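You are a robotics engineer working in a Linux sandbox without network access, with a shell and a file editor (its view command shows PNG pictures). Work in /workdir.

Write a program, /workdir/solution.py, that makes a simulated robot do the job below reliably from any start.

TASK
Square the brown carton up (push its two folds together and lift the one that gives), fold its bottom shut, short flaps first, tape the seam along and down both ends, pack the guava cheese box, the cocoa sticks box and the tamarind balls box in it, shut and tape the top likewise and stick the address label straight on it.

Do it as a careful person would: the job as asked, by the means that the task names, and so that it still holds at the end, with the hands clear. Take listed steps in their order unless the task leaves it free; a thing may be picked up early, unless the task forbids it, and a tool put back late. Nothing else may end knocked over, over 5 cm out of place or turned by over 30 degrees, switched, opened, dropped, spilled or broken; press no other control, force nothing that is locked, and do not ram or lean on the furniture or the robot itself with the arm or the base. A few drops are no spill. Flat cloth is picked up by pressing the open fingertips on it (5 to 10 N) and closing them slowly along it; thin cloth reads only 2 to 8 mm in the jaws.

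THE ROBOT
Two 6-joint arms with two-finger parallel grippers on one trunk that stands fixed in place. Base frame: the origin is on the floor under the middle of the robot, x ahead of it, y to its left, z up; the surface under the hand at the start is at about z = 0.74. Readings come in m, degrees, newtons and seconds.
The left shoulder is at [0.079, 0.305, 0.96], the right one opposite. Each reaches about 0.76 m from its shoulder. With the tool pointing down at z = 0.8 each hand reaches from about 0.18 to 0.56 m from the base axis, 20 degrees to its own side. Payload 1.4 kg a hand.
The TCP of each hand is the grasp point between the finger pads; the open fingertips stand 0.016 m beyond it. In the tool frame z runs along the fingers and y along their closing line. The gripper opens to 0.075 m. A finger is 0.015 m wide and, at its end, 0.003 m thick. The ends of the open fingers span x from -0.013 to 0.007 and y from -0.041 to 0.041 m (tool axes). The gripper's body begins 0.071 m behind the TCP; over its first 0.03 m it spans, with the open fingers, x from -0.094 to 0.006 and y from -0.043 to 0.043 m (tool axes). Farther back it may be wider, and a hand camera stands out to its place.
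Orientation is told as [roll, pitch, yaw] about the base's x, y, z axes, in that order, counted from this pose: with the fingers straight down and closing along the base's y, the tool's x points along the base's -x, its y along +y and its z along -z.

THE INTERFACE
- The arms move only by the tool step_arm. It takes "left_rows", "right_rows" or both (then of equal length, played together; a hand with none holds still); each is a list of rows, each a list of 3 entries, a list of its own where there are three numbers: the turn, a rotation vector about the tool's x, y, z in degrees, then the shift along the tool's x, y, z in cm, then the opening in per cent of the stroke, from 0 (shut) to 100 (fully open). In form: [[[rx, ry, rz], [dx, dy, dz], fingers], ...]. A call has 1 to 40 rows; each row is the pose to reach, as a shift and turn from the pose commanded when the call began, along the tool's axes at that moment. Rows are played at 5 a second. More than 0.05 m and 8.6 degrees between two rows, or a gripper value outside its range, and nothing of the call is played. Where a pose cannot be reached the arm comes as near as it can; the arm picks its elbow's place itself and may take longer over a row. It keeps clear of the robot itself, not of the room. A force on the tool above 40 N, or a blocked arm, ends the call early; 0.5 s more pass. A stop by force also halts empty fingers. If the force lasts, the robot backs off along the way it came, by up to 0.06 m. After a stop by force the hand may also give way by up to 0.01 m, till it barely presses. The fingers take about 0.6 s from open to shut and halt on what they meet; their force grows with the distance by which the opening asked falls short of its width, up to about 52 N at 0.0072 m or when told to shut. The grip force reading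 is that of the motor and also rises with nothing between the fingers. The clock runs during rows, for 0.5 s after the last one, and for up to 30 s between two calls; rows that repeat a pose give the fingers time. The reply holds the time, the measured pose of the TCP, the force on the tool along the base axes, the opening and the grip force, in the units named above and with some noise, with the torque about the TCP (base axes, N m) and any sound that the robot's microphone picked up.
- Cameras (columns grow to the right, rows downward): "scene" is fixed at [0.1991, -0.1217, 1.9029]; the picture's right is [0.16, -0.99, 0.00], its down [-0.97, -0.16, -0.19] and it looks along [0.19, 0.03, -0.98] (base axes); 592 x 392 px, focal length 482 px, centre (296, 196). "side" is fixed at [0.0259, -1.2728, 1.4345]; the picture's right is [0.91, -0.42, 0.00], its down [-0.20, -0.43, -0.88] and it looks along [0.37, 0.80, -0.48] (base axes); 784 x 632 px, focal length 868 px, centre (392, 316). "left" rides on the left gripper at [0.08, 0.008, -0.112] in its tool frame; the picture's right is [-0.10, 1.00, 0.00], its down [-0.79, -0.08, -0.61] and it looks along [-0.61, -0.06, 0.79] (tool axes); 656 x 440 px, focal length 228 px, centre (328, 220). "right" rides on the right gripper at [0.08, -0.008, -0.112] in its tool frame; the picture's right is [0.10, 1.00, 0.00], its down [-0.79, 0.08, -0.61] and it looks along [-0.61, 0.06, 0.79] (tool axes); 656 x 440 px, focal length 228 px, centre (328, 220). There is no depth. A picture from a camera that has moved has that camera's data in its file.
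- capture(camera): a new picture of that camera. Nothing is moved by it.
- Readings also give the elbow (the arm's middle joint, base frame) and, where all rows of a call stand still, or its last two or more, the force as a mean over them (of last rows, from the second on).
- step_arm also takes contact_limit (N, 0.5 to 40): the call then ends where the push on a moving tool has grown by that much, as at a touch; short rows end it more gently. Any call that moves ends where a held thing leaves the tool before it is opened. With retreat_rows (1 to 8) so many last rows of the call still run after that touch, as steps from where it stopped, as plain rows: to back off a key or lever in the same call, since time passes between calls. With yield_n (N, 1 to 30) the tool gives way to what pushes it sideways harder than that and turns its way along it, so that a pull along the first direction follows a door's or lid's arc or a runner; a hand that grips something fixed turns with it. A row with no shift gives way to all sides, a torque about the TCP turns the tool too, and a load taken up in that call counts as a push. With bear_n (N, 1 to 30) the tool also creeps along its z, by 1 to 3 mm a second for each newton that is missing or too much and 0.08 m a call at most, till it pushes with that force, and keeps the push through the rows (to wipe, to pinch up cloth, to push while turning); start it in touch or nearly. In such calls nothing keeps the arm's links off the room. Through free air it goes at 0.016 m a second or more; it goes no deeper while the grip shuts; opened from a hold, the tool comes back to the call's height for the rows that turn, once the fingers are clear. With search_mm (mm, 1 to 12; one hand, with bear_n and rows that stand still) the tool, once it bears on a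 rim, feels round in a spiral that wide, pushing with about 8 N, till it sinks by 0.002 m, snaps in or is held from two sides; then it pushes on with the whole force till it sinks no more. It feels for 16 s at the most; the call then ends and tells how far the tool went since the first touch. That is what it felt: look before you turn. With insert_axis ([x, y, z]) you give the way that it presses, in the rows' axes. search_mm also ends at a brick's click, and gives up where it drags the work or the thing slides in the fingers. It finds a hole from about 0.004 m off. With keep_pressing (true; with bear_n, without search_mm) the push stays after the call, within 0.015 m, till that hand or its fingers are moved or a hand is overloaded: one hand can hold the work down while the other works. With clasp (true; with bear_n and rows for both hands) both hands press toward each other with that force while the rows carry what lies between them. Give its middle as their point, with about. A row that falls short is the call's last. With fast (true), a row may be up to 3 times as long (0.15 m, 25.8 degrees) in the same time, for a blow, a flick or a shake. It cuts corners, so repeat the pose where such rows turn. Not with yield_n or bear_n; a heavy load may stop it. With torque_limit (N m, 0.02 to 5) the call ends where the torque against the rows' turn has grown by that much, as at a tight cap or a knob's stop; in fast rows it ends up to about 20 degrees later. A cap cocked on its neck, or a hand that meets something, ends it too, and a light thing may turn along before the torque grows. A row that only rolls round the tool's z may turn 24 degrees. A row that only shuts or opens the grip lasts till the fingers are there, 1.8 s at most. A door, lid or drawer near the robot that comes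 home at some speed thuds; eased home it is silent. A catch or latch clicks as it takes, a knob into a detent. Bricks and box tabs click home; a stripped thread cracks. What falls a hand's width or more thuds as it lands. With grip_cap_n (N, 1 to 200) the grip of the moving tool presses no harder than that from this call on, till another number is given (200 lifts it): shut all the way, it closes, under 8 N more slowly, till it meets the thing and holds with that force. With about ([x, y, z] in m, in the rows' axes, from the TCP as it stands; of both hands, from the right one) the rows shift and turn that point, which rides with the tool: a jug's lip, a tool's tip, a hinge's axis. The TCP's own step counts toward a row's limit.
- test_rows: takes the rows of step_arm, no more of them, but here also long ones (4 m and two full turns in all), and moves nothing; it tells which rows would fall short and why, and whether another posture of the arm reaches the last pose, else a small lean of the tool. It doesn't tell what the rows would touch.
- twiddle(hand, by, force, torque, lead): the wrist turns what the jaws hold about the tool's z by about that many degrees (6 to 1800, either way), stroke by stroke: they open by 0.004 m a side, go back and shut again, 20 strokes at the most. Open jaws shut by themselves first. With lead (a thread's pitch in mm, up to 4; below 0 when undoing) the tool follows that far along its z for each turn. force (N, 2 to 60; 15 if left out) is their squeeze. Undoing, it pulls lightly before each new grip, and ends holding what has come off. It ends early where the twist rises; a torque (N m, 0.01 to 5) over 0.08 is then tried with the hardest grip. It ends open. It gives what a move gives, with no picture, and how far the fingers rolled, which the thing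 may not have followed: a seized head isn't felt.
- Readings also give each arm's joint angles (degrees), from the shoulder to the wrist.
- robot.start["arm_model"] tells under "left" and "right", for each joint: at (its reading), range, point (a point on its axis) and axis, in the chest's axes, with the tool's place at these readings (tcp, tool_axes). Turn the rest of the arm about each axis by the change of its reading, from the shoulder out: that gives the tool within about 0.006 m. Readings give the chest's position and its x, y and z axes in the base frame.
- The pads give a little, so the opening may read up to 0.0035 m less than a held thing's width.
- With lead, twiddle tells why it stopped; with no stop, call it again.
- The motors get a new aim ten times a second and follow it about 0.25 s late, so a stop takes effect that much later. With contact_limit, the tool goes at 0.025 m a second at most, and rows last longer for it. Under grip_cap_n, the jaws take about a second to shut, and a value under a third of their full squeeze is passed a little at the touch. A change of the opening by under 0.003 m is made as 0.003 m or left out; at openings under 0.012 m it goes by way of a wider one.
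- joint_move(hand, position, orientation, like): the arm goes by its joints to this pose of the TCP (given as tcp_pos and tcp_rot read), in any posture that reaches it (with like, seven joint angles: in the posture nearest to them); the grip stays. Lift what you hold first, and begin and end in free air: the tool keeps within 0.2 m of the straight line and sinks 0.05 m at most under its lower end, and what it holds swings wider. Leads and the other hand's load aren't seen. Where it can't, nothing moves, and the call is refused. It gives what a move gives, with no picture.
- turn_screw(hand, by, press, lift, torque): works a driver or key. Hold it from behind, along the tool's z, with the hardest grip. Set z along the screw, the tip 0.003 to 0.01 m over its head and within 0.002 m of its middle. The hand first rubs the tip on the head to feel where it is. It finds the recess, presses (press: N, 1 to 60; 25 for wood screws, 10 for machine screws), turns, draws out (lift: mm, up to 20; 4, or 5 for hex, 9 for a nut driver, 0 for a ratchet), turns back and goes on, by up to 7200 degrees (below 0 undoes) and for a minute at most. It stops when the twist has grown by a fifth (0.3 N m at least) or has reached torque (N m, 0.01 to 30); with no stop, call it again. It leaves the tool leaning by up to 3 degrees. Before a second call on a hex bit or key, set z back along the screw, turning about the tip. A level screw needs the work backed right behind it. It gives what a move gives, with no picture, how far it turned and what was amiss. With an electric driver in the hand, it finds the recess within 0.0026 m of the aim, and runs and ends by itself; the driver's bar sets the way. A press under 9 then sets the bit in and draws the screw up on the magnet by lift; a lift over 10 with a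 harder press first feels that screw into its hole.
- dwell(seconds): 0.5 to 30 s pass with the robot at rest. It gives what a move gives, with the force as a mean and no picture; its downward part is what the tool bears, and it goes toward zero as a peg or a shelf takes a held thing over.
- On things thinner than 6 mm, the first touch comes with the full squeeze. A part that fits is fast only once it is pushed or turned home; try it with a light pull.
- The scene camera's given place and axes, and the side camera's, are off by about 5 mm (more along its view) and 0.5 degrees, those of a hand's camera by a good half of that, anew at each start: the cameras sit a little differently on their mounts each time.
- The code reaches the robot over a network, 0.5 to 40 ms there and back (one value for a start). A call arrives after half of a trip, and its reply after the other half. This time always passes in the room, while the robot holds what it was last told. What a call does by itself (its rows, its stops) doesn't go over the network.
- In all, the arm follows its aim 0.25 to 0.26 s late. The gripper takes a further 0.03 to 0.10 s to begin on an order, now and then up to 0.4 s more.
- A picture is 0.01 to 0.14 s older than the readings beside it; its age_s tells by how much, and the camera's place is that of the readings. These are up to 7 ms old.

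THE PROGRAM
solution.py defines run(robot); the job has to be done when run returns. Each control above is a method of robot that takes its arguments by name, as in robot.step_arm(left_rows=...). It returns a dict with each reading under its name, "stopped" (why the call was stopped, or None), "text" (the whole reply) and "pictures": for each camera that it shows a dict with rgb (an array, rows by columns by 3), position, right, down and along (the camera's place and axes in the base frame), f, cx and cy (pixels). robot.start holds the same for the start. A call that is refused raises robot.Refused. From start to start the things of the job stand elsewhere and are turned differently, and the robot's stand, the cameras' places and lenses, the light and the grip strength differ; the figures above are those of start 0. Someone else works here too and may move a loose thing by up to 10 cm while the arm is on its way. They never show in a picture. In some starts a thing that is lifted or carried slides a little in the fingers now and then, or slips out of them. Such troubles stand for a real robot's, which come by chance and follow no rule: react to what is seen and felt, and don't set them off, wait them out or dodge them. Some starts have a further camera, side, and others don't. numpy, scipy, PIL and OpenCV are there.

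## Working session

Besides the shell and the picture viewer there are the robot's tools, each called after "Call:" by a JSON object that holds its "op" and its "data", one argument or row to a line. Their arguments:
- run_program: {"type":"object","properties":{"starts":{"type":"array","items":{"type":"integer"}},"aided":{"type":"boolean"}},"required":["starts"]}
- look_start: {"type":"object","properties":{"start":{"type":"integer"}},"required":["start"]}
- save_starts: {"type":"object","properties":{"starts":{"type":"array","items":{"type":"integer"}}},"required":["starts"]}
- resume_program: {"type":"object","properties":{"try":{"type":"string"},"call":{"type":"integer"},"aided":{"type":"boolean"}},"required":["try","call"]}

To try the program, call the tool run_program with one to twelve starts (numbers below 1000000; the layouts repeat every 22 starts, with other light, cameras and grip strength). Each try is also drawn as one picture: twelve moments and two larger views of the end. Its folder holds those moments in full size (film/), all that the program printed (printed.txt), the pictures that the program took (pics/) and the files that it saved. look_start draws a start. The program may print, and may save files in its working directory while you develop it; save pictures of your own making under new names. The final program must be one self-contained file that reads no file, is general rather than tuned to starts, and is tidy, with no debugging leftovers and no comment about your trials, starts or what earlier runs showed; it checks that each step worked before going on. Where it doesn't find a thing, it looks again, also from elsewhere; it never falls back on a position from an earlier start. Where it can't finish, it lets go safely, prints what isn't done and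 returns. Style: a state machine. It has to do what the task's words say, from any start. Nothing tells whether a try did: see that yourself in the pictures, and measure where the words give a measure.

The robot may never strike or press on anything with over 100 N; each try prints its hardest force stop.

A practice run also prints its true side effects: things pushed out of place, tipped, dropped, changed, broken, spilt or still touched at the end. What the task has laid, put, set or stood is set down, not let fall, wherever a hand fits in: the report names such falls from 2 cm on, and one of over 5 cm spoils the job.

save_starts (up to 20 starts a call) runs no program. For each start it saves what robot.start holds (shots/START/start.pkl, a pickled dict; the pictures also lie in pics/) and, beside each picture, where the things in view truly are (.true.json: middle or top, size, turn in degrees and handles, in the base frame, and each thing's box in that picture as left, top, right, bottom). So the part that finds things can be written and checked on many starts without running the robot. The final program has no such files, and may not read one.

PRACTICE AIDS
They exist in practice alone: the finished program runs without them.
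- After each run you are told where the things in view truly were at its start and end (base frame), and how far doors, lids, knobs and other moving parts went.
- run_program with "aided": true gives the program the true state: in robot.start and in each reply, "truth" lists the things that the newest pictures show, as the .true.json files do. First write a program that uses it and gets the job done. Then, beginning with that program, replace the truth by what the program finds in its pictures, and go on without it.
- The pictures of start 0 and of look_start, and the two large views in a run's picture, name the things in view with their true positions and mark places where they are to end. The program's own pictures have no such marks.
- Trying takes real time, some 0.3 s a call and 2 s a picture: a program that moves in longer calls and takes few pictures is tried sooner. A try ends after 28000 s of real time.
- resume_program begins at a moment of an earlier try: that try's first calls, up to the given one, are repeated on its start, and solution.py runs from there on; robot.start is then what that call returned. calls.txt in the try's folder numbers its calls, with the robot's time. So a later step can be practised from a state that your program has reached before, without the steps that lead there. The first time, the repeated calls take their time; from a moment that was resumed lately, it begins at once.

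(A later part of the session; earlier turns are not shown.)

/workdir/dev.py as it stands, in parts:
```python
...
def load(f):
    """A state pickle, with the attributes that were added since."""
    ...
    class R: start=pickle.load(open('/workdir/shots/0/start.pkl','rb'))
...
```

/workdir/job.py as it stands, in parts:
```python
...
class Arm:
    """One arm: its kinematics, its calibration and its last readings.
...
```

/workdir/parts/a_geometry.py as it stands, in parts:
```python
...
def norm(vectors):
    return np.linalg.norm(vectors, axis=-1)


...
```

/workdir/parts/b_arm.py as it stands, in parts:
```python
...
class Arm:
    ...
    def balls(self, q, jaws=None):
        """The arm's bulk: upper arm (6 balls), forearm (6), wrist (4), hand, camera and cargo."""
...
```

```bash
cd /workdir; cat > _t.py <<'E'
from dev import *
ref=pickle.load(open('runs/148_start102/tests.pkl','rb'))[::3]; out=pickle.load(open('runs/149_start102/tests.pkl','rb')); L,R=Arm('left'),Arm('right')
grp=lambda i:'upper' if i<6 else 'hump' if i<8 else 'fore' if i<12 else 'wrist' if i<14 else 'motor' if i<16 else 'palm' if i<32 else 'finger' if i<54 else 'stalk' if i<59 else 'cam'
res=collections.defaultdict(list)
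for (ql,qr,_),(_,t) in zip(ref,out):
    A,B=L.balls(ql,.02),R.balls(qr,.02); D=norm(A[:,None,:3]-B[:,:3])-A[:,3:]-B[:,3]; i,k=np.unravel_index(D.argmin(),D.shape)
    res[grp(i),grp(k)].append((round(D.min()*1e3),'other arm' in t))
for k,v in res.items(): print(k,'bad',sorted(g for g,b in v if b)[-8:],'ok',sorted(g for g,b in v if not b)[:12],len(v))
E
python3 _t.py
```

```text
('cam', 'cam') bad [18] ok [-17, -12, -8, -4, -2, 1, 6, 7, 18, 28] 11
('fore', 'hump') bad [-2, -2, 0, 6, 10, 11, 16, 16] ok [13, 14, 25, 41] 22
('upper', 'motor') bad [2, 3, 12, 16, 16, 19, 21, 22] ok [-9, 1, 2, 3, 3, 4, 5, 7, 9, 9, 10, 15] 53
('fore', 'fore') bad [-5, 5, 14, 15] ok [-9, -6, -6, -5, -5, -5, -5, -3, -3, -2, -1, 1] 37
('upper', 'fore') bad [-9, -4, 0, 2, 4] ok [] 5
('cam', 'stalk') bad [] ok [-5, 17] 2
('cam', 'palm') bad [] ok [7] 1
('stalk', 'cam') bad [] ok [8, 8] 2
('fore', 'motor') bad [-7] ok [] 1
```

```bash
cd /workdir && ls && wc -l parts/*.py && cat cfg.json
```

```text
D
G
L
M
R
T
__pycache__
_t.py
_t2.py
body.py
build.py
cfg.json
crop.py
dev.py
dry.py
ed.py
exp.py
feas.py
harness.py
job.py
kin.py
lay
layout.py
map.py
mklay.py
mont.py
parts
pics
resurvey.py
rig.py
runs
shots
solution.py
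start0
stub.py
syn
tmp
vis.py
   182 parts/a_geometry.py
   162 parts/b_arm.py
   228 parts/c_things.py
   267 parts/d_vision.py
   165 parts/e_world.py
   235 parts/f_rig.py
   486 parts/g_skills.py
   812 parts/h_job.py
  2537 total
{"exp":1}
```

```bash
cd /workdir && cat parts/f_rig.py
```

```text
# ------------------------------------------------------------------------------ motion

class Rig:
    """Moves the arms in true coordinates, finds ways round things and takes pictures."""

    def __init__(self, robot, world):
        self.robot, self.world = robot, world
        self.left, self.right = self.arms = Arm('left'), Arm('right')
        self.scene, self.table_tints = Mount(), {}
        self.heard = []
        for arm in self.arms:
            arm.read(robot.start)
            arm.goal = arm.sent = arm.reading

    def other(self, arm):
        return self.right if arm is self.left else self.left

    def call(self, tool, **arguments):
        try:
            reply = getattr(self.robot, tool)(**arguments)
        except self.robot.Refused as refusal:
            raise Trouble(f'{tool} was refused: {refusal}') from None
        for arm in self.arms:
            arm.read(reply)
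        for line in reply['text'].splitlines():
            if line.startswith('heard:'):
                self.heard += line.replace(',', ' ').split()[1:]
        return reply

    def look(self, owner):
        camera = 'scene' if owner is self.scene else owner.name
        picture = self.call('capture', camera=camera)['pictures'][camera]
        return View(picture, owner, self.arms, self.table_tints)

    def play(self, paths, **options):
        """Run paths of one true pose and one opening a row."""
        done = 0
        while done < len(next(iter(paths.values()))):
            rows, last = {}, {}
            for arm, path in paths.items():
                poses, openings = zip(*path[done:done + 40])
                orders = [arm.order(pose) for pose in poses]
                last[arm], arm.jaws = (poses[-1], orders[-1]), openings[-1]
                rows[f'{arm.name}_rows'] = [
                    [arm.sent.turn_to(order).tolist(), (100 * (arm.sent.inverse() @ order.p)).tolist(),
                     100 * float(jaws) / FULL_OPENING] for order, jaws in zip(orders, openings)]
            reply = self.call('step_arm', **rows, **options)
            stop = reply['stopped'] or ''.join(re.findall(r'.*out of reach.*', reply['text']))
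            for arm in paths:
                arm.goal, arm.sent = (arm.pose, arm.reading) if stop else last[arm]
                arm.in_step &= not stop
            for arm in paths:
                if arm.load and (arm.opening < arm.load.thinnest or f'{arm.name} hand): the held thing left' in stop):
                    arm.shed_load()
                    raise Trouble(f'the {arm.name} hand has lost what it held')
            if stop and not self.is_harmless(stop):
                raise Trouble(stop)
            done += int(re.search(r'row (\d+)', stop)[1]) if stop else 40

    def is_harmless(self, stop):
        """Whether a stop only tells that something has left open jaws, or that a row fell a little short."""
        return (any(arm.jaws and f'{arm.name} hand): the held thing left' in stop for arm in self.arms)
                or re.search(r'row \d.*short by 0\.00[0-7] m and [0-2]\.', stop))

    def move_together(self, ways, speed=0.1, jaws=None, **options):
        """Move along straight lines through poses, as many for each arm; the jaws may change on the way."""
        ways = {arm: [arm.goal] + list(way) for arm, way in ways.items()}
        rows = np.max([[max(5 * norm(b.p - a.p) / speed, norm(a.turn_to(b)) / 6.5, 1e-3)
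                        + norm((b.wrench - a.wrench)[:3]) / 2 for a, b in zip(way, way[1:])]
                       for way in ways.values()], 0)
        clock = np.r_[0, np.cumsum(rows)]
        ticks = np.linspace(0, clock[-1], math.ceil(clock[-1]) + 1)
        places = np.interp(ticks, clock, np.arange(len(clock)))
        legs = np.minimum(places.astype(int), len(rows) - 1)
        self.play({arm: list(zip([way[k].toward(way[k + 1], place - k) for k, place in zip(legs, places)],
                                 np.linspace(arm.jaws, arm.jaws if jaws is None else jaws, len(ticks))))
                   for arm, way in ways.items()}, **options)

    def move(self, arm, *way, speed=0.1, **options):
        self.move_together({arm: way}, speed, **options)

    def grip(self, arm, jaws, force=200):
        arm.jaws = jaws
        self.move(arm, arm.goal, grip_cap_n=force)

    def settle(self, *arms):
        """Take up what the soft joints fall short of their aim in free air."""
        for arm in arms:
            arm.trim = np.clip(arm.trim + arm.joints(arm.goal) - arm.joints(arm.pose), -2.5, 2.5)
        self.move_together({arm: [arm.goal] for arm in arms})

    def shove(self, arm, goal, load):
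        """Slide what the fingertips bear on to a goal, pushing harder for as long as they fall short."""
        force = load * (0.4 * unit(goal.p - arm.goal.p) - UP)
        self.move(arm, arm.goal.pressing(force), goal.pressing(force), speed=0.06)
        for _ in range(3):
            short = arm.lag * (1, 1, 0)
            if norm(short) > 0.005:
                force = force + np.clip(220 * short, -4, 4)
                self.move(arm, goal.pressing(force))

    def push_home(self, arm, way):
        """Push along a way against the other hand, harder and harder, till they are as close as their goals."""
        other, force = self.other(arm), 0
        bearing = other.goal.wrench[:3]
        while force < 9 and (short := (arm.lag - other.lag) @ way) > 0.002:
            force += np.clip(150 * short, 0.5, 2.5)
            self.move_together({arm: [arm.goal.pressing(force * way)],
                                other: [other.goal.pressing(bearing - 0.8 * force * way)]})

    def travel(self, arm, goal, jaws=None):
        """Go to a pose by any free way, and set the jaws on the way."""
        jaws = arm.jaws if jaws is None or arm.load else jaws
        if jaws == arm.jaws and np.allclose(arm.joints(goal), arm.joints(arm.goal), atol=0.01):
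            return
        way = [arm.tool(q) for q in self.route(arm, arm.joints(goal), jaws)]
        arm.trim = np.zeros(6)
        if jaws != arm.jaws and len(way) > 1:
            self.move(arm, *way[:len(way) // 2], speed=0.2)
            way = way[len(way) // 2:]
        arm.jaws = jaws
        self.move(arm, *way, speed=0.2)
        if not arm.in_step:
            self.get_in_step(arm)

    def get_in_step(self, arm):
        """Rows count from the last command, which a stop leaves unknown: give an absolute one."""
        order = arm.order(arm.goal)
        turn = Rotation.from_matrix(order.R @ TOOL_DOWN).as_euler('xyz', degrees=True)
        try:
            reply = self.call('joint_move', hand=arm.name, position=order.p.tolist(),
                              orientation=turn.tolist(), like=list(arm.angles))
        except Trouble:
            return
        arm.in_step = not reply['stopped']
        arm.sent = order if arm.in_step else arm.reading

    def room(self, arm, q, obstacles, jaws=None, tip_weight=1):
        """The arm's least distance from the obstacles and from itself."""
        balls = arm.balls(q, jaws)
        outriggers = balls[-len(STALK) - len(arm.cargo):][2:]
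        gaps = obstacles.gaps(balls[3:]) * np.where(balls[3:, 3] < 0.0075, tip_weight, 1)
        return min(gaps.min(), ball_gap(outriggers, balls[:13]) + 0.015)

    def ease(self, arm, poses, obstacles, jaws=None):
        """The least margin that the poses leave, in degrees of a joint or in millimetres."""
        margin = math.inf
        for pose in poses:
            margin = min(margin, arm.slack(pose) - 2)
            if margin > 0:
                margin = min(margin, 1000 * self.room(arm, arm.joints(pose), obstacles, jaws, 3))
            if margin <= 0:
                break
        return margin

    def route(self, arm, goal, jaws):
        """Joint angles in small steps to a goal, by the shortest way over a random roadmap."""
        start, other = arm.joints(arm.goal), self.other(arm)
        obstacles, beside = self.world.obstacles(), other.bulk(other.goal)
        levers = np.array([1, 1, 0.8, 0.5, 0.45, 0.35])

        def gaps(q, opening):
            return np.array([self.room(arm, q, obstacles, opening), ball_gap(arm.balls(q, opening), beside)])

        ends = [(start, arm.jaws, gaps(start, arm.jaws)), (goal, jaws, gaps(goal, jaws))]
        if ends[1][2].min() < -0.01:
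            raise Trouble(f'something is in the {arm.name} arm\'s way')

        def free(q):
            distances = [norm((q - end) * levers) for end, _, _ in ends]
            wanted = np.min([gap - 0.002 + 0.001 * far for (_, _, gap), far in zip(ends, distances)], 0)
            return all(gaps(q, ends[np.argmin(distances)][1]) >= np.minimum(wanted, clearance))

        def steps(a, b):
            return np.linspace(a, b, int(norm((b - a) * levers) / 1.5) + 2)[1:]

        def clear(a, b):
            return all(map(free, RANDOM.permutation(steps(a, b))))

        for count, clearance in ((200, 0.025), (300, 0.018), (400, 0.01)):
            if clear(start, goal):
                return steps(start, goal)
            shares = np.clip(RANDOM.uniform(-0.5, 1.5, (3 * count, 1)), 0, 1)
            spread = RANDOM.uniform(3, count / 7, shares.shape) / np.sqrt(levers)
            samples = np.clip(start + shares * (goal - start) + RANDOM.normal(0, spread), arm.LOW + 7, arm.HIGH - 7)
            nodes = np.array([start, goal, *itertools.islice(filter(free, samples), count)])
            path = nodes[shortest_path(norm((nodes[:, None] - nodes) * levers), lambda a, b: clear(nodes[a], nodes[b]))]
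            if len(path):
                return np.vstack([steps(a, b) for a, b in zip(path, path[1:])])
        raise Trouble(f'the {arm.name} arm finds no free way')


def shortest_path(lengths, passable):
    """The nodes on the shortest way from node 0 to node 1, or none."""
    reached, heap = set(), [(0, 0, [0])]
    while heap:
        _, length, path = heapq.heappop(heap)
        here = path[-1]
        if here in reached or (here and not passable(path[-2], here)):
            continue
        if here == 1:
            return path
        reached.add(here)
        for k in set(range(len(lengths))) - reached:
            farther = length + lengths[here, k]
            heapq.heappush(heap, (farther + lengths[k, 1], farther, path + [k]))
    return []


def least(*margins):
    """The least of some margins, given as functions; none is worked out once one has failed."""
    smallest = math.inf
    for margin in margins:
        if smallest > 0:
            smallest = min(smallest, margin())
    return smallest


def best_of(options, ease, enough=8):
    """The first option with enough ease, or else the easiest that is possible at all; and its ease."""
    best, most = None, 0
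    for option in options:
        margin = ease(option)
        if margin > most:
            best, most = option, margin
        if margin >= enough:
            break
    return best, most


def choose(options, ease, what, enough=8):
    best, margin = best_of(options, ease, enough)
    if not margin:
        raise Trouble(f'there is no way to {what}')
    return best
```

```bash
cd /workdir && cat parts/g_skills.py
```

```text
# ------------------------------------------------------------------------------ skills

HOVER = 0.07
BOX_GRIP = 16
BRACE, BRACE_JAWS = 15, 0.02


class Skills:
    """Looking at things, picking them up and putting them down."""

    def __init__(self, robot):
        self.world = World()
        self.rig = Rig(robot, self.world)
        self.left, self.right = self.rig.arms
        self.carton, self.gun, self.label = self.world.carton, self.world.gun, self.world.label

    def park(self, *arms):
        for arm in arms:
            self.rig.travel(arm, arm.tool(np.array([35.0 * arm.side, 0, 80, 40, 0, 0])), FULL_OPENING)

    def recover(self):
        """Stop pressing, put down what is held and draw the hands back, as far as each of that goes."""
        arms = sorted(self.rig.arms, key=lambda arm: bool(arm.load))
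        for arm, step in [*itertools.product(arms, [self.withdraw]), *itertools.product(arms, [self.put_back, self.park])]:
            try:
                step(arm)
            except Trouble as trouble:
                print(f'While drawing the {arm.name} hand back: {trouble}.')

    def withdraw(self, arm):
        """Take a hand a little way off what it touches or pinches."""
        rig, obstacles = self.rig, self.world.obstacles()
        if rig.room(arm, arm.joints(arm.pose), obstacles) < 0.015:
            pose = arm.pose
            rig.move(arm, pose)
            if not arm.load and arm.opening > arm.jaws + 0.001:
                rig.grip(arm, min(arm.opening + 0.015, FULL_OPENING))
            ways = [pose.backed(back).raised(up) for back, up in ((0.04, 0.01), (0.03, 0.03), (0, 0.05), (0.02, 0.15))]
            rig.move(arm, best_of(ways, lambda way: rig.ease(arm, [way], obstacles))[0] or ways[0], speed=0.05)

    def put_back(self, arm):
        if arm.load and arm.load is not self.label:
            self.put_down(arm, arm.load.pose)

    def face(self, arm, target, dips=(60, 45, 75), distances=(0.3, 0.36, 0.25, 0.45)):
        """Bring a hand to where its camera has a point in plain view."""
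        obstacles, other = self.world.obstacles(), self.rig.other(arm)
        beside = other.bulk(other.goal)
        options = (viewpoint(target, aim(arm.bearing(target) + arm.side * swing, dip), distance)
                   for distance in distances for dip in dips for swing in (-25, 0, -45, 20))
        pose = choose(options, lambda pose: min(self.rig.ease(arm, [pose], obstacles, FULL_OPENING),
                                                1000 * ball_gap(arm.balls(arm.joints(pose)), beside)),
                      'get a look', 15)
        self.rig.travel(arm, pose, FULL_OPENING)

    def find(self, thing, *arms):
        """Find a thing with the scene camera and these hands' cameras, or else from elsewhere."""
        rig = self.rig
        views = [rig.look(owner) for owner in (rig.scene, *arms)]
        if self.world.locate(thing, views):
            return views
        for arm in rig.arms:
            if not arm.load:
                self.park(arm)
        views = [rig.look(rig.scene)]
        for arm in rig.arms:
            if not arm.load:
                with contextlib.suppress(Trouble):
                    self.face(arm, thing.pose.p, distances=(0.36, 0.45, 0.6))
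                views.append(rig.look(arm))
                self.park(arm)
        if not self.world.locate(thing, views):
            raise Trouble(f'the {thing.name} is not to be seen')
        return views

    def take_stock(self):
        """Look for those of the loose things that are not seen where they were."""
        world, views = self.world, [self.rig.look(self.rig.scene)]
        for thing in world.things:
            if thing.on_table and is_gone(thing, world.evidence(thing, views)):
                world.locate(thing, views)

    def approach(self, thing, poses, jaws):
        """Bring hands to poses that were planned for a thing, and see that it is still there."""
        planned = thing.pose
        jaws = jaws if isinstance(jaws, dict) else dict.fromkeys(poses, jaws)
        for arm, pose in poses.items():
            self.rig.travel(arm, pose, jaws[arm])
        self.find(thing, *poses)
        if not thing.pose.is_near(planned, 0.015, 8):
            raise Moved(f'the {thing.name} has moved')
        for arm, pose in poses.items():
            self.rig.travel(arm, pose, jaws[arm])

    def seems_moved(self, thing, arm):
        """Whether a hand's picture casts doubt on a thing's place."""
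        seen, view = copy.deepcopy(thing), self.rig.look(arm)
        evidence = {(seen, view): self.world.evidence(thing, [view])[thing, view]}
        fit({seen: thing.x}, evidence, (30, 20, 12, 8, 5, 3))
        return is_gone(thing, evidence) or not seen.pose.is_near(thing.pose, 0.012, 10)

    def close_in(self, ways, speed=0.05):
        """Go to the first pose of each hand's way, settle there and go on slowly."""
        self.rig.move_together({arm: way[:1] for arm, way in ways.items()})
        self.rig.settle(*ways)
        self.rig.move_together({arm: way[1:] for arm, way in ways.items()}, speed)

    def touch_down(self, arm, pose):
        """Set the fingertips down on what lies under a pose; gives how much higher that is."""
        self.close_in({arm: [pose.raised(0.014), pose.raised(-0.003).pressing(-3 * UP)]}, 0.03)
        return (arm.pose @ TIP - pose @ TIP)[2]

    def take(self, arm, thing, grip, force=200):
        """Grasp a thing from above; grip is the tool's pose in the thing's frame."""
        for wary in (True, False):
            self.approach(thing, {arm: (thing.pose @ grip).raised(HOVER)}, thing.jaws)
            pose = thing.pose @ grip
            self.rig.move(arm, pose.raised(0.04))
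            if not (wary and self.seems_moved(thing, arm)):
                self.close_in({arm: [pose.raised(0.04), pose]})
                if not (wary and self.seems_moved(thing, arm)):
                    break
            self.rig.move(arm, pose.raised(HOVER))
        self.rig.grip(arm, 0, force)
        if arm.opening < thing.thinnest:
            raise Trouble(f'the {arm.name} hand missed the {thing.name}')
        arm.load, arm.grip, thing.on_table, thing.handled = thing, grip, False, True

    def pinch(self, arm):
        self.rig.grip(arm, 0)
        if arm.opening < 0.001:
            raise Trouble(f'the {arm.name} hand missed the flap')

    def plan_brace(self, arm, carton, other_poses, offsets=(-0.01, -0.04, 0.04), enough=22):
        """A pose on the carton's shut upper side, clear of where the other hand has to go; and its ease."""
        rig, other, roof = self.rig, self.rig.other(arm), carton.roof
        obstacles = self.world.obstacles([self.carton], also=[carton])
        beside = np.vstack([other.bulk(pose) for pose in other_poses])

        def ease(pose):
            return least(lambda: rig.ease(arm, [pose.raised(0.012)], obstacles, BRACE_JAWS) - 8,
                         lambda: 1000 * min(ball_gap(arm.bulk(way, BRACE_JAWS), beside)
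                                            for way in (pose.raised(0.02), pose.pressing(-BRACE * UP))))

        return best_of((tip_at(roof @ (x, y, 0), aim(arm.side * azimuth, dip, arm.side * roll))
                        for x in offsets for y in (0, -0.03, -0.045, 0.03) for roll in (-40, -20, -60, 45)
                        for azimuth in (*range(-30, -106, -15), -15) for dip in (56, 62, 48, 40)), ease, enough)

    def brace(self, arm, other_poses, **where):
        """Hold the carton down."""
        rig, pose = self.rig, self.plan_brace(arm, self.carton, other_poses, **where)[0]
        if not pose:
            raise Trouble('there is no way to hold the carton down')
        rig.travel(arm, pose.raised(0.02), BRACE_JAWS)
        rig.move(arm, pose, pose.pressing(-BRACE * UP), speed=0.05)

    def unbrace(self, arm):
        if arm.goal.wrench.any():
            self.rig.move_together({hand: [hand.goal.raised(0), hand.goal.raised(0.02 * (hand is arm))]
                                    for hand in self.rig.arms})
            self.park(arm)

    def wedge_in(self, arm, ready, taken):
        """Hold the carton down, and push the jaws over the end of a long flap that it stands on.

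        One finger has to swing the short flap in. That catches on a long flap which leans inward,
        and comes free as the carton is swayed.
        """
        rig, helper, way = self.rig, self.rig.other(arm), unit(taken.p - ready.p)
        self.brace(helper, [ready, taken])
        held, across = helper.goal, self.carton.pose.R[:, 1]
        self.close_in({arm: [ready, ready.toward(taken, 0.75)]})
        for sway in (-3, -4.5, -6, -7.5, -3, -1.5, 0, 1.5, 3, 4.5):
            if (arm.lag - helper.lag) @ way > 0.007:
                rig.move(arm, ready.toward(taken, 0.1))
                rig.move(helper, held.pressing(sway * across - BRACE * UP))
                rig.move(arm, ready.toward(taken, 0.75))
        rig.move_together({arm: [taken], helper: [held]}, 0.05)
        rig.push_home(arm, way)

    def release(self, arm):
        """Let go of the thing held, which stands on something, and rise from it."""
        jaws = arm.load.jaws
        arm.shed_load()
        self.rig.grip(arm, jaws)
        self.rig.move(arm, arm.goal.raised(HOVER))

    def put_down(self, arm, place):
        pose = place @ arm.grip
        self.rig.travel(arm, pose.raised(0.03))
        self.close_in({arm: [pose.raised(0.015), pose.raised(-0.001)]}, 0.03)
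        self.release(arm)

    def carry_box(self, box, good_places, other_places):
        """Move a box to the first of the places that one of the hands can bring it to."""
        rig, obstacles, jaws = self.rig, self.world.obstacles(but=[box]), box.jaws

        def ease(arm, pose):
            return rig.ease(arm, column(pose), obstacles, jaws)

        holds = [(arm, box.grip(turn, shift, lean, cant), box.grip(turn, shift, lean, 0, cant))
                 for cant in (0, 10, -10) for shift in (0, 0.02, -0.02) for lean in (0, 15, -15, 30, -30, 45)
                 for turn in (0, 180) for arm in rig.arms]
        holds = [(*hold, ease(hold[0], box.pose @ hold[1])) for hold in holds]
        holds = sorted((hold for hold in holds if hold[3] > 0), key=lambda hold: -min(hold[3], 8))[:16]

        def plan(places):
            return best_of(itertools.product(places, holds), lambda way: min(way[1][3], ease(way[1][0], way[0] @ way[1][2])),
                           min([8] + [hold[3] for hold in holds[:1]]))[0]

        way = plan(good_places) or plan(other_places)
        if not way:
            self.drag_out(box, box.size[2] * UP,
                          lambda place: self.world.depth_on_top(place @ box.balls[:, :3]).min() > 0.075)
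        place, (arm, grip, seated, _) = way
        self.park(rig.other(arm))
        self.take(arm, box, grip, BOX_GRIP)
        rig.move(arm, arm.goal.raised(0.03))
        arm.grip = seated
        self.put_down(arm, place)
        self.find(box, arm)

    def drag(self, thing, arm, way, jaws, load):
        """Drag a thing under the fingertips; way gives their first and last pose for the thing as it lies."""
        rig = self.rig
        self.park(rig.other(arm))
        self.approach(thing, {arm: way()[0].raised(HOVER)}, jaws)
        (first, last), thing.handled = way(), True
        self.close_in({arm: [first.raised(0.015), first]}, 0.03)
        rig.shove(arm, last, load)
        rig.move(arm, last, last.raised(HOVER))
        thing.x[:2] += (last @ TIP - first @ TIP)[:2]
        self.find(thing, arm)

    def drag_out(self, thing, point, is_good):
        """Drag a thing that no hand can take, by a point on its top, to a good and free place nearby."""
        rig, obstacles = self.rig, self.world.obstacles(but=[thing])
        spots = by_distance(grid(thing.x, 0.16, 0.16, 0.02), thing.pose.p)[1:]
        places = filter(is_good, self.free_places(thing, [self.world.leaflet], spots, thing.x[2:], depth=-0.02))

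        def way(place, dip, roll, azimuth):
            return [tip_at(pose @ point, aim(azimuth, dip, roll)) for pose in (thing.pose, place)]

        def ease(option):
            return rig.ease(option[-1], sum(map(column, way(*option[:-1])), []), obstacles, BRACE_JAWS)

        *option, arm = choose(itertools.product(itertools.islice(places, 6), (90, 105, 120, 70, 55), (0, 90, -90),
                                                range(-120, 121, 30), rig.arms), ease, f'move the {thing.name}')
        self.drag(thing, arm, lambda: way(*option), BRACE_JAWS, 9)
        raise Moved(f'the {thing.name} has been dragged into the open')

    def free_places(self, thing, zones, spots, yaws, margin=0.035, depth=0.025):
        """Poses of a thing on the table that are clear of some zones and of the other things."""
        others = [other.bulk() for other in self.world.things + [self.label] if other.on_table and other is not thing]
        others, zones = Solids(np.concatenate([[self.world.leaflet]] + others)), Solids(zones)
        for spot, yaw in itertools.product(spots, yaws):
            place = Pose(spot, rz(yaw))
            balls = placed(place, thing.balls)
            if zones.gap(balls) > 0 and others.gap(balls) > margin and self.world.depth_on_top(balls[:, :3]).min() > depth:
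                yield place

    def gun_ease(self, place, grip=Gun.GRIP):
        """How easily the tape gun can be grasped at a place."""
        pose = place @ grip
        return least(lambda: self.right.slack(pose), lambda: self.rig.ease(
            self.right, column(pose), self.world.obstacles(but=[self.gun]), Gun.jaws))

    def slide_gun(self, places):
        """Slide the tape gun by its handle to the first of the places that the hand can follow, if there is one."""
        rig, gun, arm = self.rig, self.gun, self.right
        holds = {grip: self.gun_ease(gun.pose, grip) for grip in gun.SLIDING_GRIPS}
        way = best_of(itertools.product(places, holds),
                      lambda way: least(lambda: holds[way[1]], lambda: self.gun_ease(*way)))[0]
        if way:
            place, grip = way
            self.take(arm, gun, grip)
            rig.move(arm, *[gun.pose.toward(place, share) @ grip for share in np.linspace(0.2, 1, 5)], speed=0.06)
            rig.settle(arm)
            self.release(arm)
            self.find(gun, arm)
        return bool(way)

    def plan_haul(self, carton, beds, places, obstacles=None):
        """A way to carry the carton to one of these places and on to one of these beds; and its ease."""
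        obstacles, hauls = obstacles or self.world.obstacles(but=[self.carton]), []
        for bed in beds:
            after, laying = carton.tumbled(bed), carton.bed is None and bed is not None
            holds = ([(end, -end * slant) for end in (1, -1) for slant in (132, 134, 130)] if laying else
                     itertools.product((0, -0.3, 0.3, -0.6, 0.6), sorted(range(-66, 67, 11), key=abs)))
            for (offset, slant), k, side in itertools.product(holds, (carton.FRONT, carton.BACK), (1, -1)):
                pinch, start = Pinch(after, k, offset, slant, side), carton.middle.turned(rx(180 * laying))
                hauls += [Haul(self.rig, obstacles, arm, pinch, start, tilt) for arm in self.rig.arms
                          for tilt in ((13, 17, 21) if carton.bed == carton.FRONT else (0,))]
        hauls = sorted((haul for haul in hauls if haul.ease > 0), key=lambda haul: haul.tilt / 2 - min(haul.ease, 12))

        @functools.cache
        def sequel(after, place):
            return math.inf if after.bed is None else self.plan_haul(after.at(place), [None], places[:24])[1]

        def support(haul, place):
            after, helper = haul.pinch.carton.at(place), self.rig.other(haul.arm)
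            return self.plan_brace(helper, after, haul.way_out(after.middle), enough=8)[1] if haul.pinch.by_end else math.inf

        def ease(plan):
            place, lift, haul = plan
            return least(lambda: haul.ease, lambda: haul.ease_to(place @ haul.pinch.carton.stance(), lift),
                         lambda: sequel(haul.pinch.carton, place), lambda: support(haul, place))

        lifts = (0.009,) if carton.filled else (0.025, 0.06)
        return best_of(itertools.product(places, lifts, hauls[:80]), ease, min([8] + [haul.ease for haul in hauls[:1]]))


class Pinch:
    """A hold on one of the carton's upper flaps, by its edge or by its end, in the carton's frame."""

    JAWS, DEPTH = 0.045, 0.019

    def __init__(self, carton, k, offset, slant, side):
        flap, width = carton.middle.inverse() @ carton.flap(k, carton.upper[k]), carton.wall(k)[1]
        axes, touched = rx(180 + slant) @ rz(90 * side), [3 * k + 1]
        self.by_end = abs(slant) > 90
        if self.by_end:
            tip, self.out = (0, offset * (width - self.DEPTH), 0.043), offset * axes[1]
            touched.append(3 * ((k - offset) % 4) + 1)
        else:
            tip, self.out = (0, offset * width, carton.FLAP - self.DEPTH), UP / axes[2, 2]
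        self.pose = flap @ tip_at(tip, axes)
        self.carton, self.blocks = carton, carton.stance().inverse() @ carton.shape()
        self.untouched = np.delete(self.blocks, touched, 0)

    def room(self, pose):
        """The gap between the carton and the open hand at a pose."""
        finger = FINGER + (0, self.JAWS / 2, 0, 0)
        return min(Solids(self.untouched).gap(placed(pose, np.vstack([finger, finger * (1, -1, 1, 1)]))),
                   Solids(self.blocks).gap(placed(pose, np.vstack([PALM, STALK]))))


class Haul:
    """A plan to take the carton by a pinch. The jaws may come tilted: it follows them as it rises."""

    def __init__(self, rig, obstacles, arm, pinch, start, tilt):
        self.rig, self.obstacles, self.arm, self.pinch = rig, obstacles, arm, pinch
        self.start, self.tilt = start, tilt
        self.ease = least(lambda: rig.ease(arm, self.way_in()[::-2], obstacles, Pinch.JAWS),
                          lambda: 3000 * pinch.room(pinch.pose))

    def taken(self):
        tool = (self.start @ self.pinch.pose).backed(0.008)
        return Pose(tool.p, rotation(self.tilt * np.cross(UP, tool.R[:, 2]))) @ Pose(-tool.p) @ self.start

    def way_in(self):
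        pose = self.taken() @ self.pinch.pose
        return [pose @ Pose(self.pinch.out * distance) for distance in (0.038, 0.03, 0)]

    def way_out(self, end):
        return [end @ self.pinch.pose @ Pose(self.pinch.out * distance) for distance in (0, 0.038)]

    def flight(self, end, lift):
        """The carton's frames in the air, with its lowest corner at a height above the table."""
        frames = [self.taken().toward(end, share) for share in np.linspace(0, 1, 9)]
        return [frame.raised(TABLE + lift - (frame @ self.pinch.blocks)[..., 2].min()) for frame in frames]

    def ease_to(self, end, lift):
        margin = self.rig.ease(self.arm, self.way_out(end), self.obstacles, Pinch.JAWS)
        last = self.arm.joints(self.way_in()[-1])
        for frame in self.flight(end, lift) if margin > 0 else []:
            pose = frame @ self.pinch.pose
            q, carton = self.arm.joints(pose), self.pinch.carton
            margin = least(lambda: min(margin, 45 - np.abs(q - last).max()),
                           lambda: self.rig.ease(self.arm, [pose], self.obstacles, 0),
                           lambda: 1000 * Solids(frame @ self.pinch.blocks).gap(self.arm.balls(q)[:16]),
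                           lambda: 1000 * self.obstacles.gap(placed(frame @ carton.stance().inverse(), carton.balls)))
            last = q
        return margin


class Seat:
    """How the tape gun sits in the jaws, as told by the red core of its roll in the hand's pictures.

    x holds its shift in the tool's frame and its turn round the jaws' closing line.
    """

    PIVOT = Pose((-0.03, 0, 0))

    def __init__(self, rig):
        self.rig, self.arm = rig, rig.right
        self.x, self.first, self.sigma = np.zeros(4), np.zeros(4), np.array([0.005, 0.005, 0.005, 0])
        self.measure()
        self.first, self.sigma = self.x.copy(), np.array([0.004, 0, 0.001, 10])

    def slip(self, x):
        return self.PIVOT @ Pose(x[:3], ry(x[3])) @ self.PIVOT.inverse()

    def blocks(self):
        return self.arm.pose @ self.slip(self.x) @ Gun.GRIP.inverse() @ Gun.CORE

    def measure(self):
        view = self.rig.look(self.arm)
        evidence = {(self, view): 2 * np.float32(view.shows('red') + view.shows('pink')) - 1}
        fit({self: self.first}, evidence, (60, 40, 25, 15, 8, 5, 3))
        return outline_match(evidence, 5) > 0.5

    def follow(self):
        """Correct the hand's grip by what the gun has slid since it was taken; gives the angle of that."""
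        if self.measure():
            self.arm.grip = Gun.GRIP @ self.slip(self.x - self.first).inverse()
        return norm(Gun.GRIP.turn_to(self.arm.grip))


class Strip:
    """A strip of tape in the laying. The gun's places are the roller's x and z from the rim, and its pitch."""

    END, TOP = Carton.LENGTH / 2 + Carton.CARD + Gun.RADIUS, Carton.CARD / 2 + Gun.RADIUS
    UP_WALL = np.array([(END, -0.043, 103), (END, -0.005, 103)])
    FIRST_HALF = np.array([(0.1, TOP, 92), (0.009, TOP, 75)])
    SECOND_HALF = np.array([(0.009, TOP, 75), (-0.1, TOP, 18)])
    PUSH, STEP = 5.5, 0.008

    def __init__(self, rig, carton):
        self.rig, self.carton, self.arm = rig, carton, rig.right
        self.seat, self.offset = Seat(rig), np.zeros(3)
        rig.heard.clear()

    @property
    def down_wall(self):
        """The last stretch. Close to the robot the handle stays higher, or the wrist would meet its stand."""
        return np.array([(-self.END, -0.006, 9), (-self.END, -0.046, np.interp(self.carton.x[0], (0.38, 0.415), (23, 12)))])

    def normal(self, place):
        return self.carton.pose.R @ (UP if place[1] > 0 else (np.sign(place[0]), 0, 0))

    def gun_at(self, place, push=0):
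        """The tool pose that has the gun at a place, pushing its roller against the card."""
        (x, z, pitch), rim = place, self.carton.rim
        pose = tip_at(rim @ (x, 0, z) + self.offset, rim.R @ rx(90) @ rz(-pitch), Gun.ROLLER) @ self.arm.grip
        return pose.pressing(-push * self.normal(place), self.arm.grip.inverse() @ Gun.ROLLER)

    def feel(self, place):
        """The roller bears on the card here: note how far from its aim that is."""
        roller, normal = self.arm.grip.inverse() @ Gun.ROLLER, self.normal(place)
        self.offset += normal * (normal @ (self.arm.pose @ roller - self.arm.goal @ roller))

    def roll(self, stretch, rips):
        """Roll along a stretch, or a step farther, till the tape has been heard to rip so many times in all."""
        rig, arm, (first, last) = self.rig, self.arm, stretch
        steps = math.ceil(norm((last - first)[:2]) / self.STEP)
        self.seat.follow()
        rig.move(arm, self.gun_at(first), self.gun_at(first, self.PUSH), speed=0.04)
        self.feel(first)
        for k in range(steps + 2):
            place = first + (last - first) * k / steps
            rig.move(arm, self.gun_at(place, self.PUSH))
            if k % 3 == 2:
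                self.seat.follow()
            if k >= steps and rig.heard.count('rip') >= rips:
                break
        if rig.heard.count('rip') < rips or 'snap' in rig.heard:
            raise Trouble('the tape did not take')
        self.feel(place)
        rig.move(arm, self.gun_at(place))

    def round_corner(self, last, coming):
        wall, top = sorted((last[1], coming[0]), key=lambda place: place[1])
        out, up = (0.014 * np.sign(wall[0]), 0, 0), (0, 0.012, 0)
        way = [wall + out, (wall[0], *top[1:]) + np.add(out, up), top + up]
        self.rig.move(self.arm, *map(self.gun_at, way[::1 if wall[0] > 0 else -1]), speed=0.06)

    def cut(self):
        """Tip the gun toward its blade and draw it off the wall till the tape snaps."""
        self.rig.move(self.arm, self.gun_at((-self.END - 0.03, -0.04, 52)), self.gun_at((-self.END - 0.1, 0.06, 70)))
        if 'snap' not in self.rig.heard:
            raise Trouble('the tape was not cut')


def viewpoint(target, axes, distance):
    """The tool pose with these axes whose camera sees a point above the fingertips."""
    return Pose(target - axes @ (CAMERA + distance * unit((-0.27, 0, 1))), axes)


def column(pose):
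    """The poses on a hand's way straight down to this one."""
    return [pose.raised(share * HOVER) for share in (0, 1, 0.33, 0.67)]


def by_distance(spots, point):
    return spots[np.argsort(norm(spots - point))]
```

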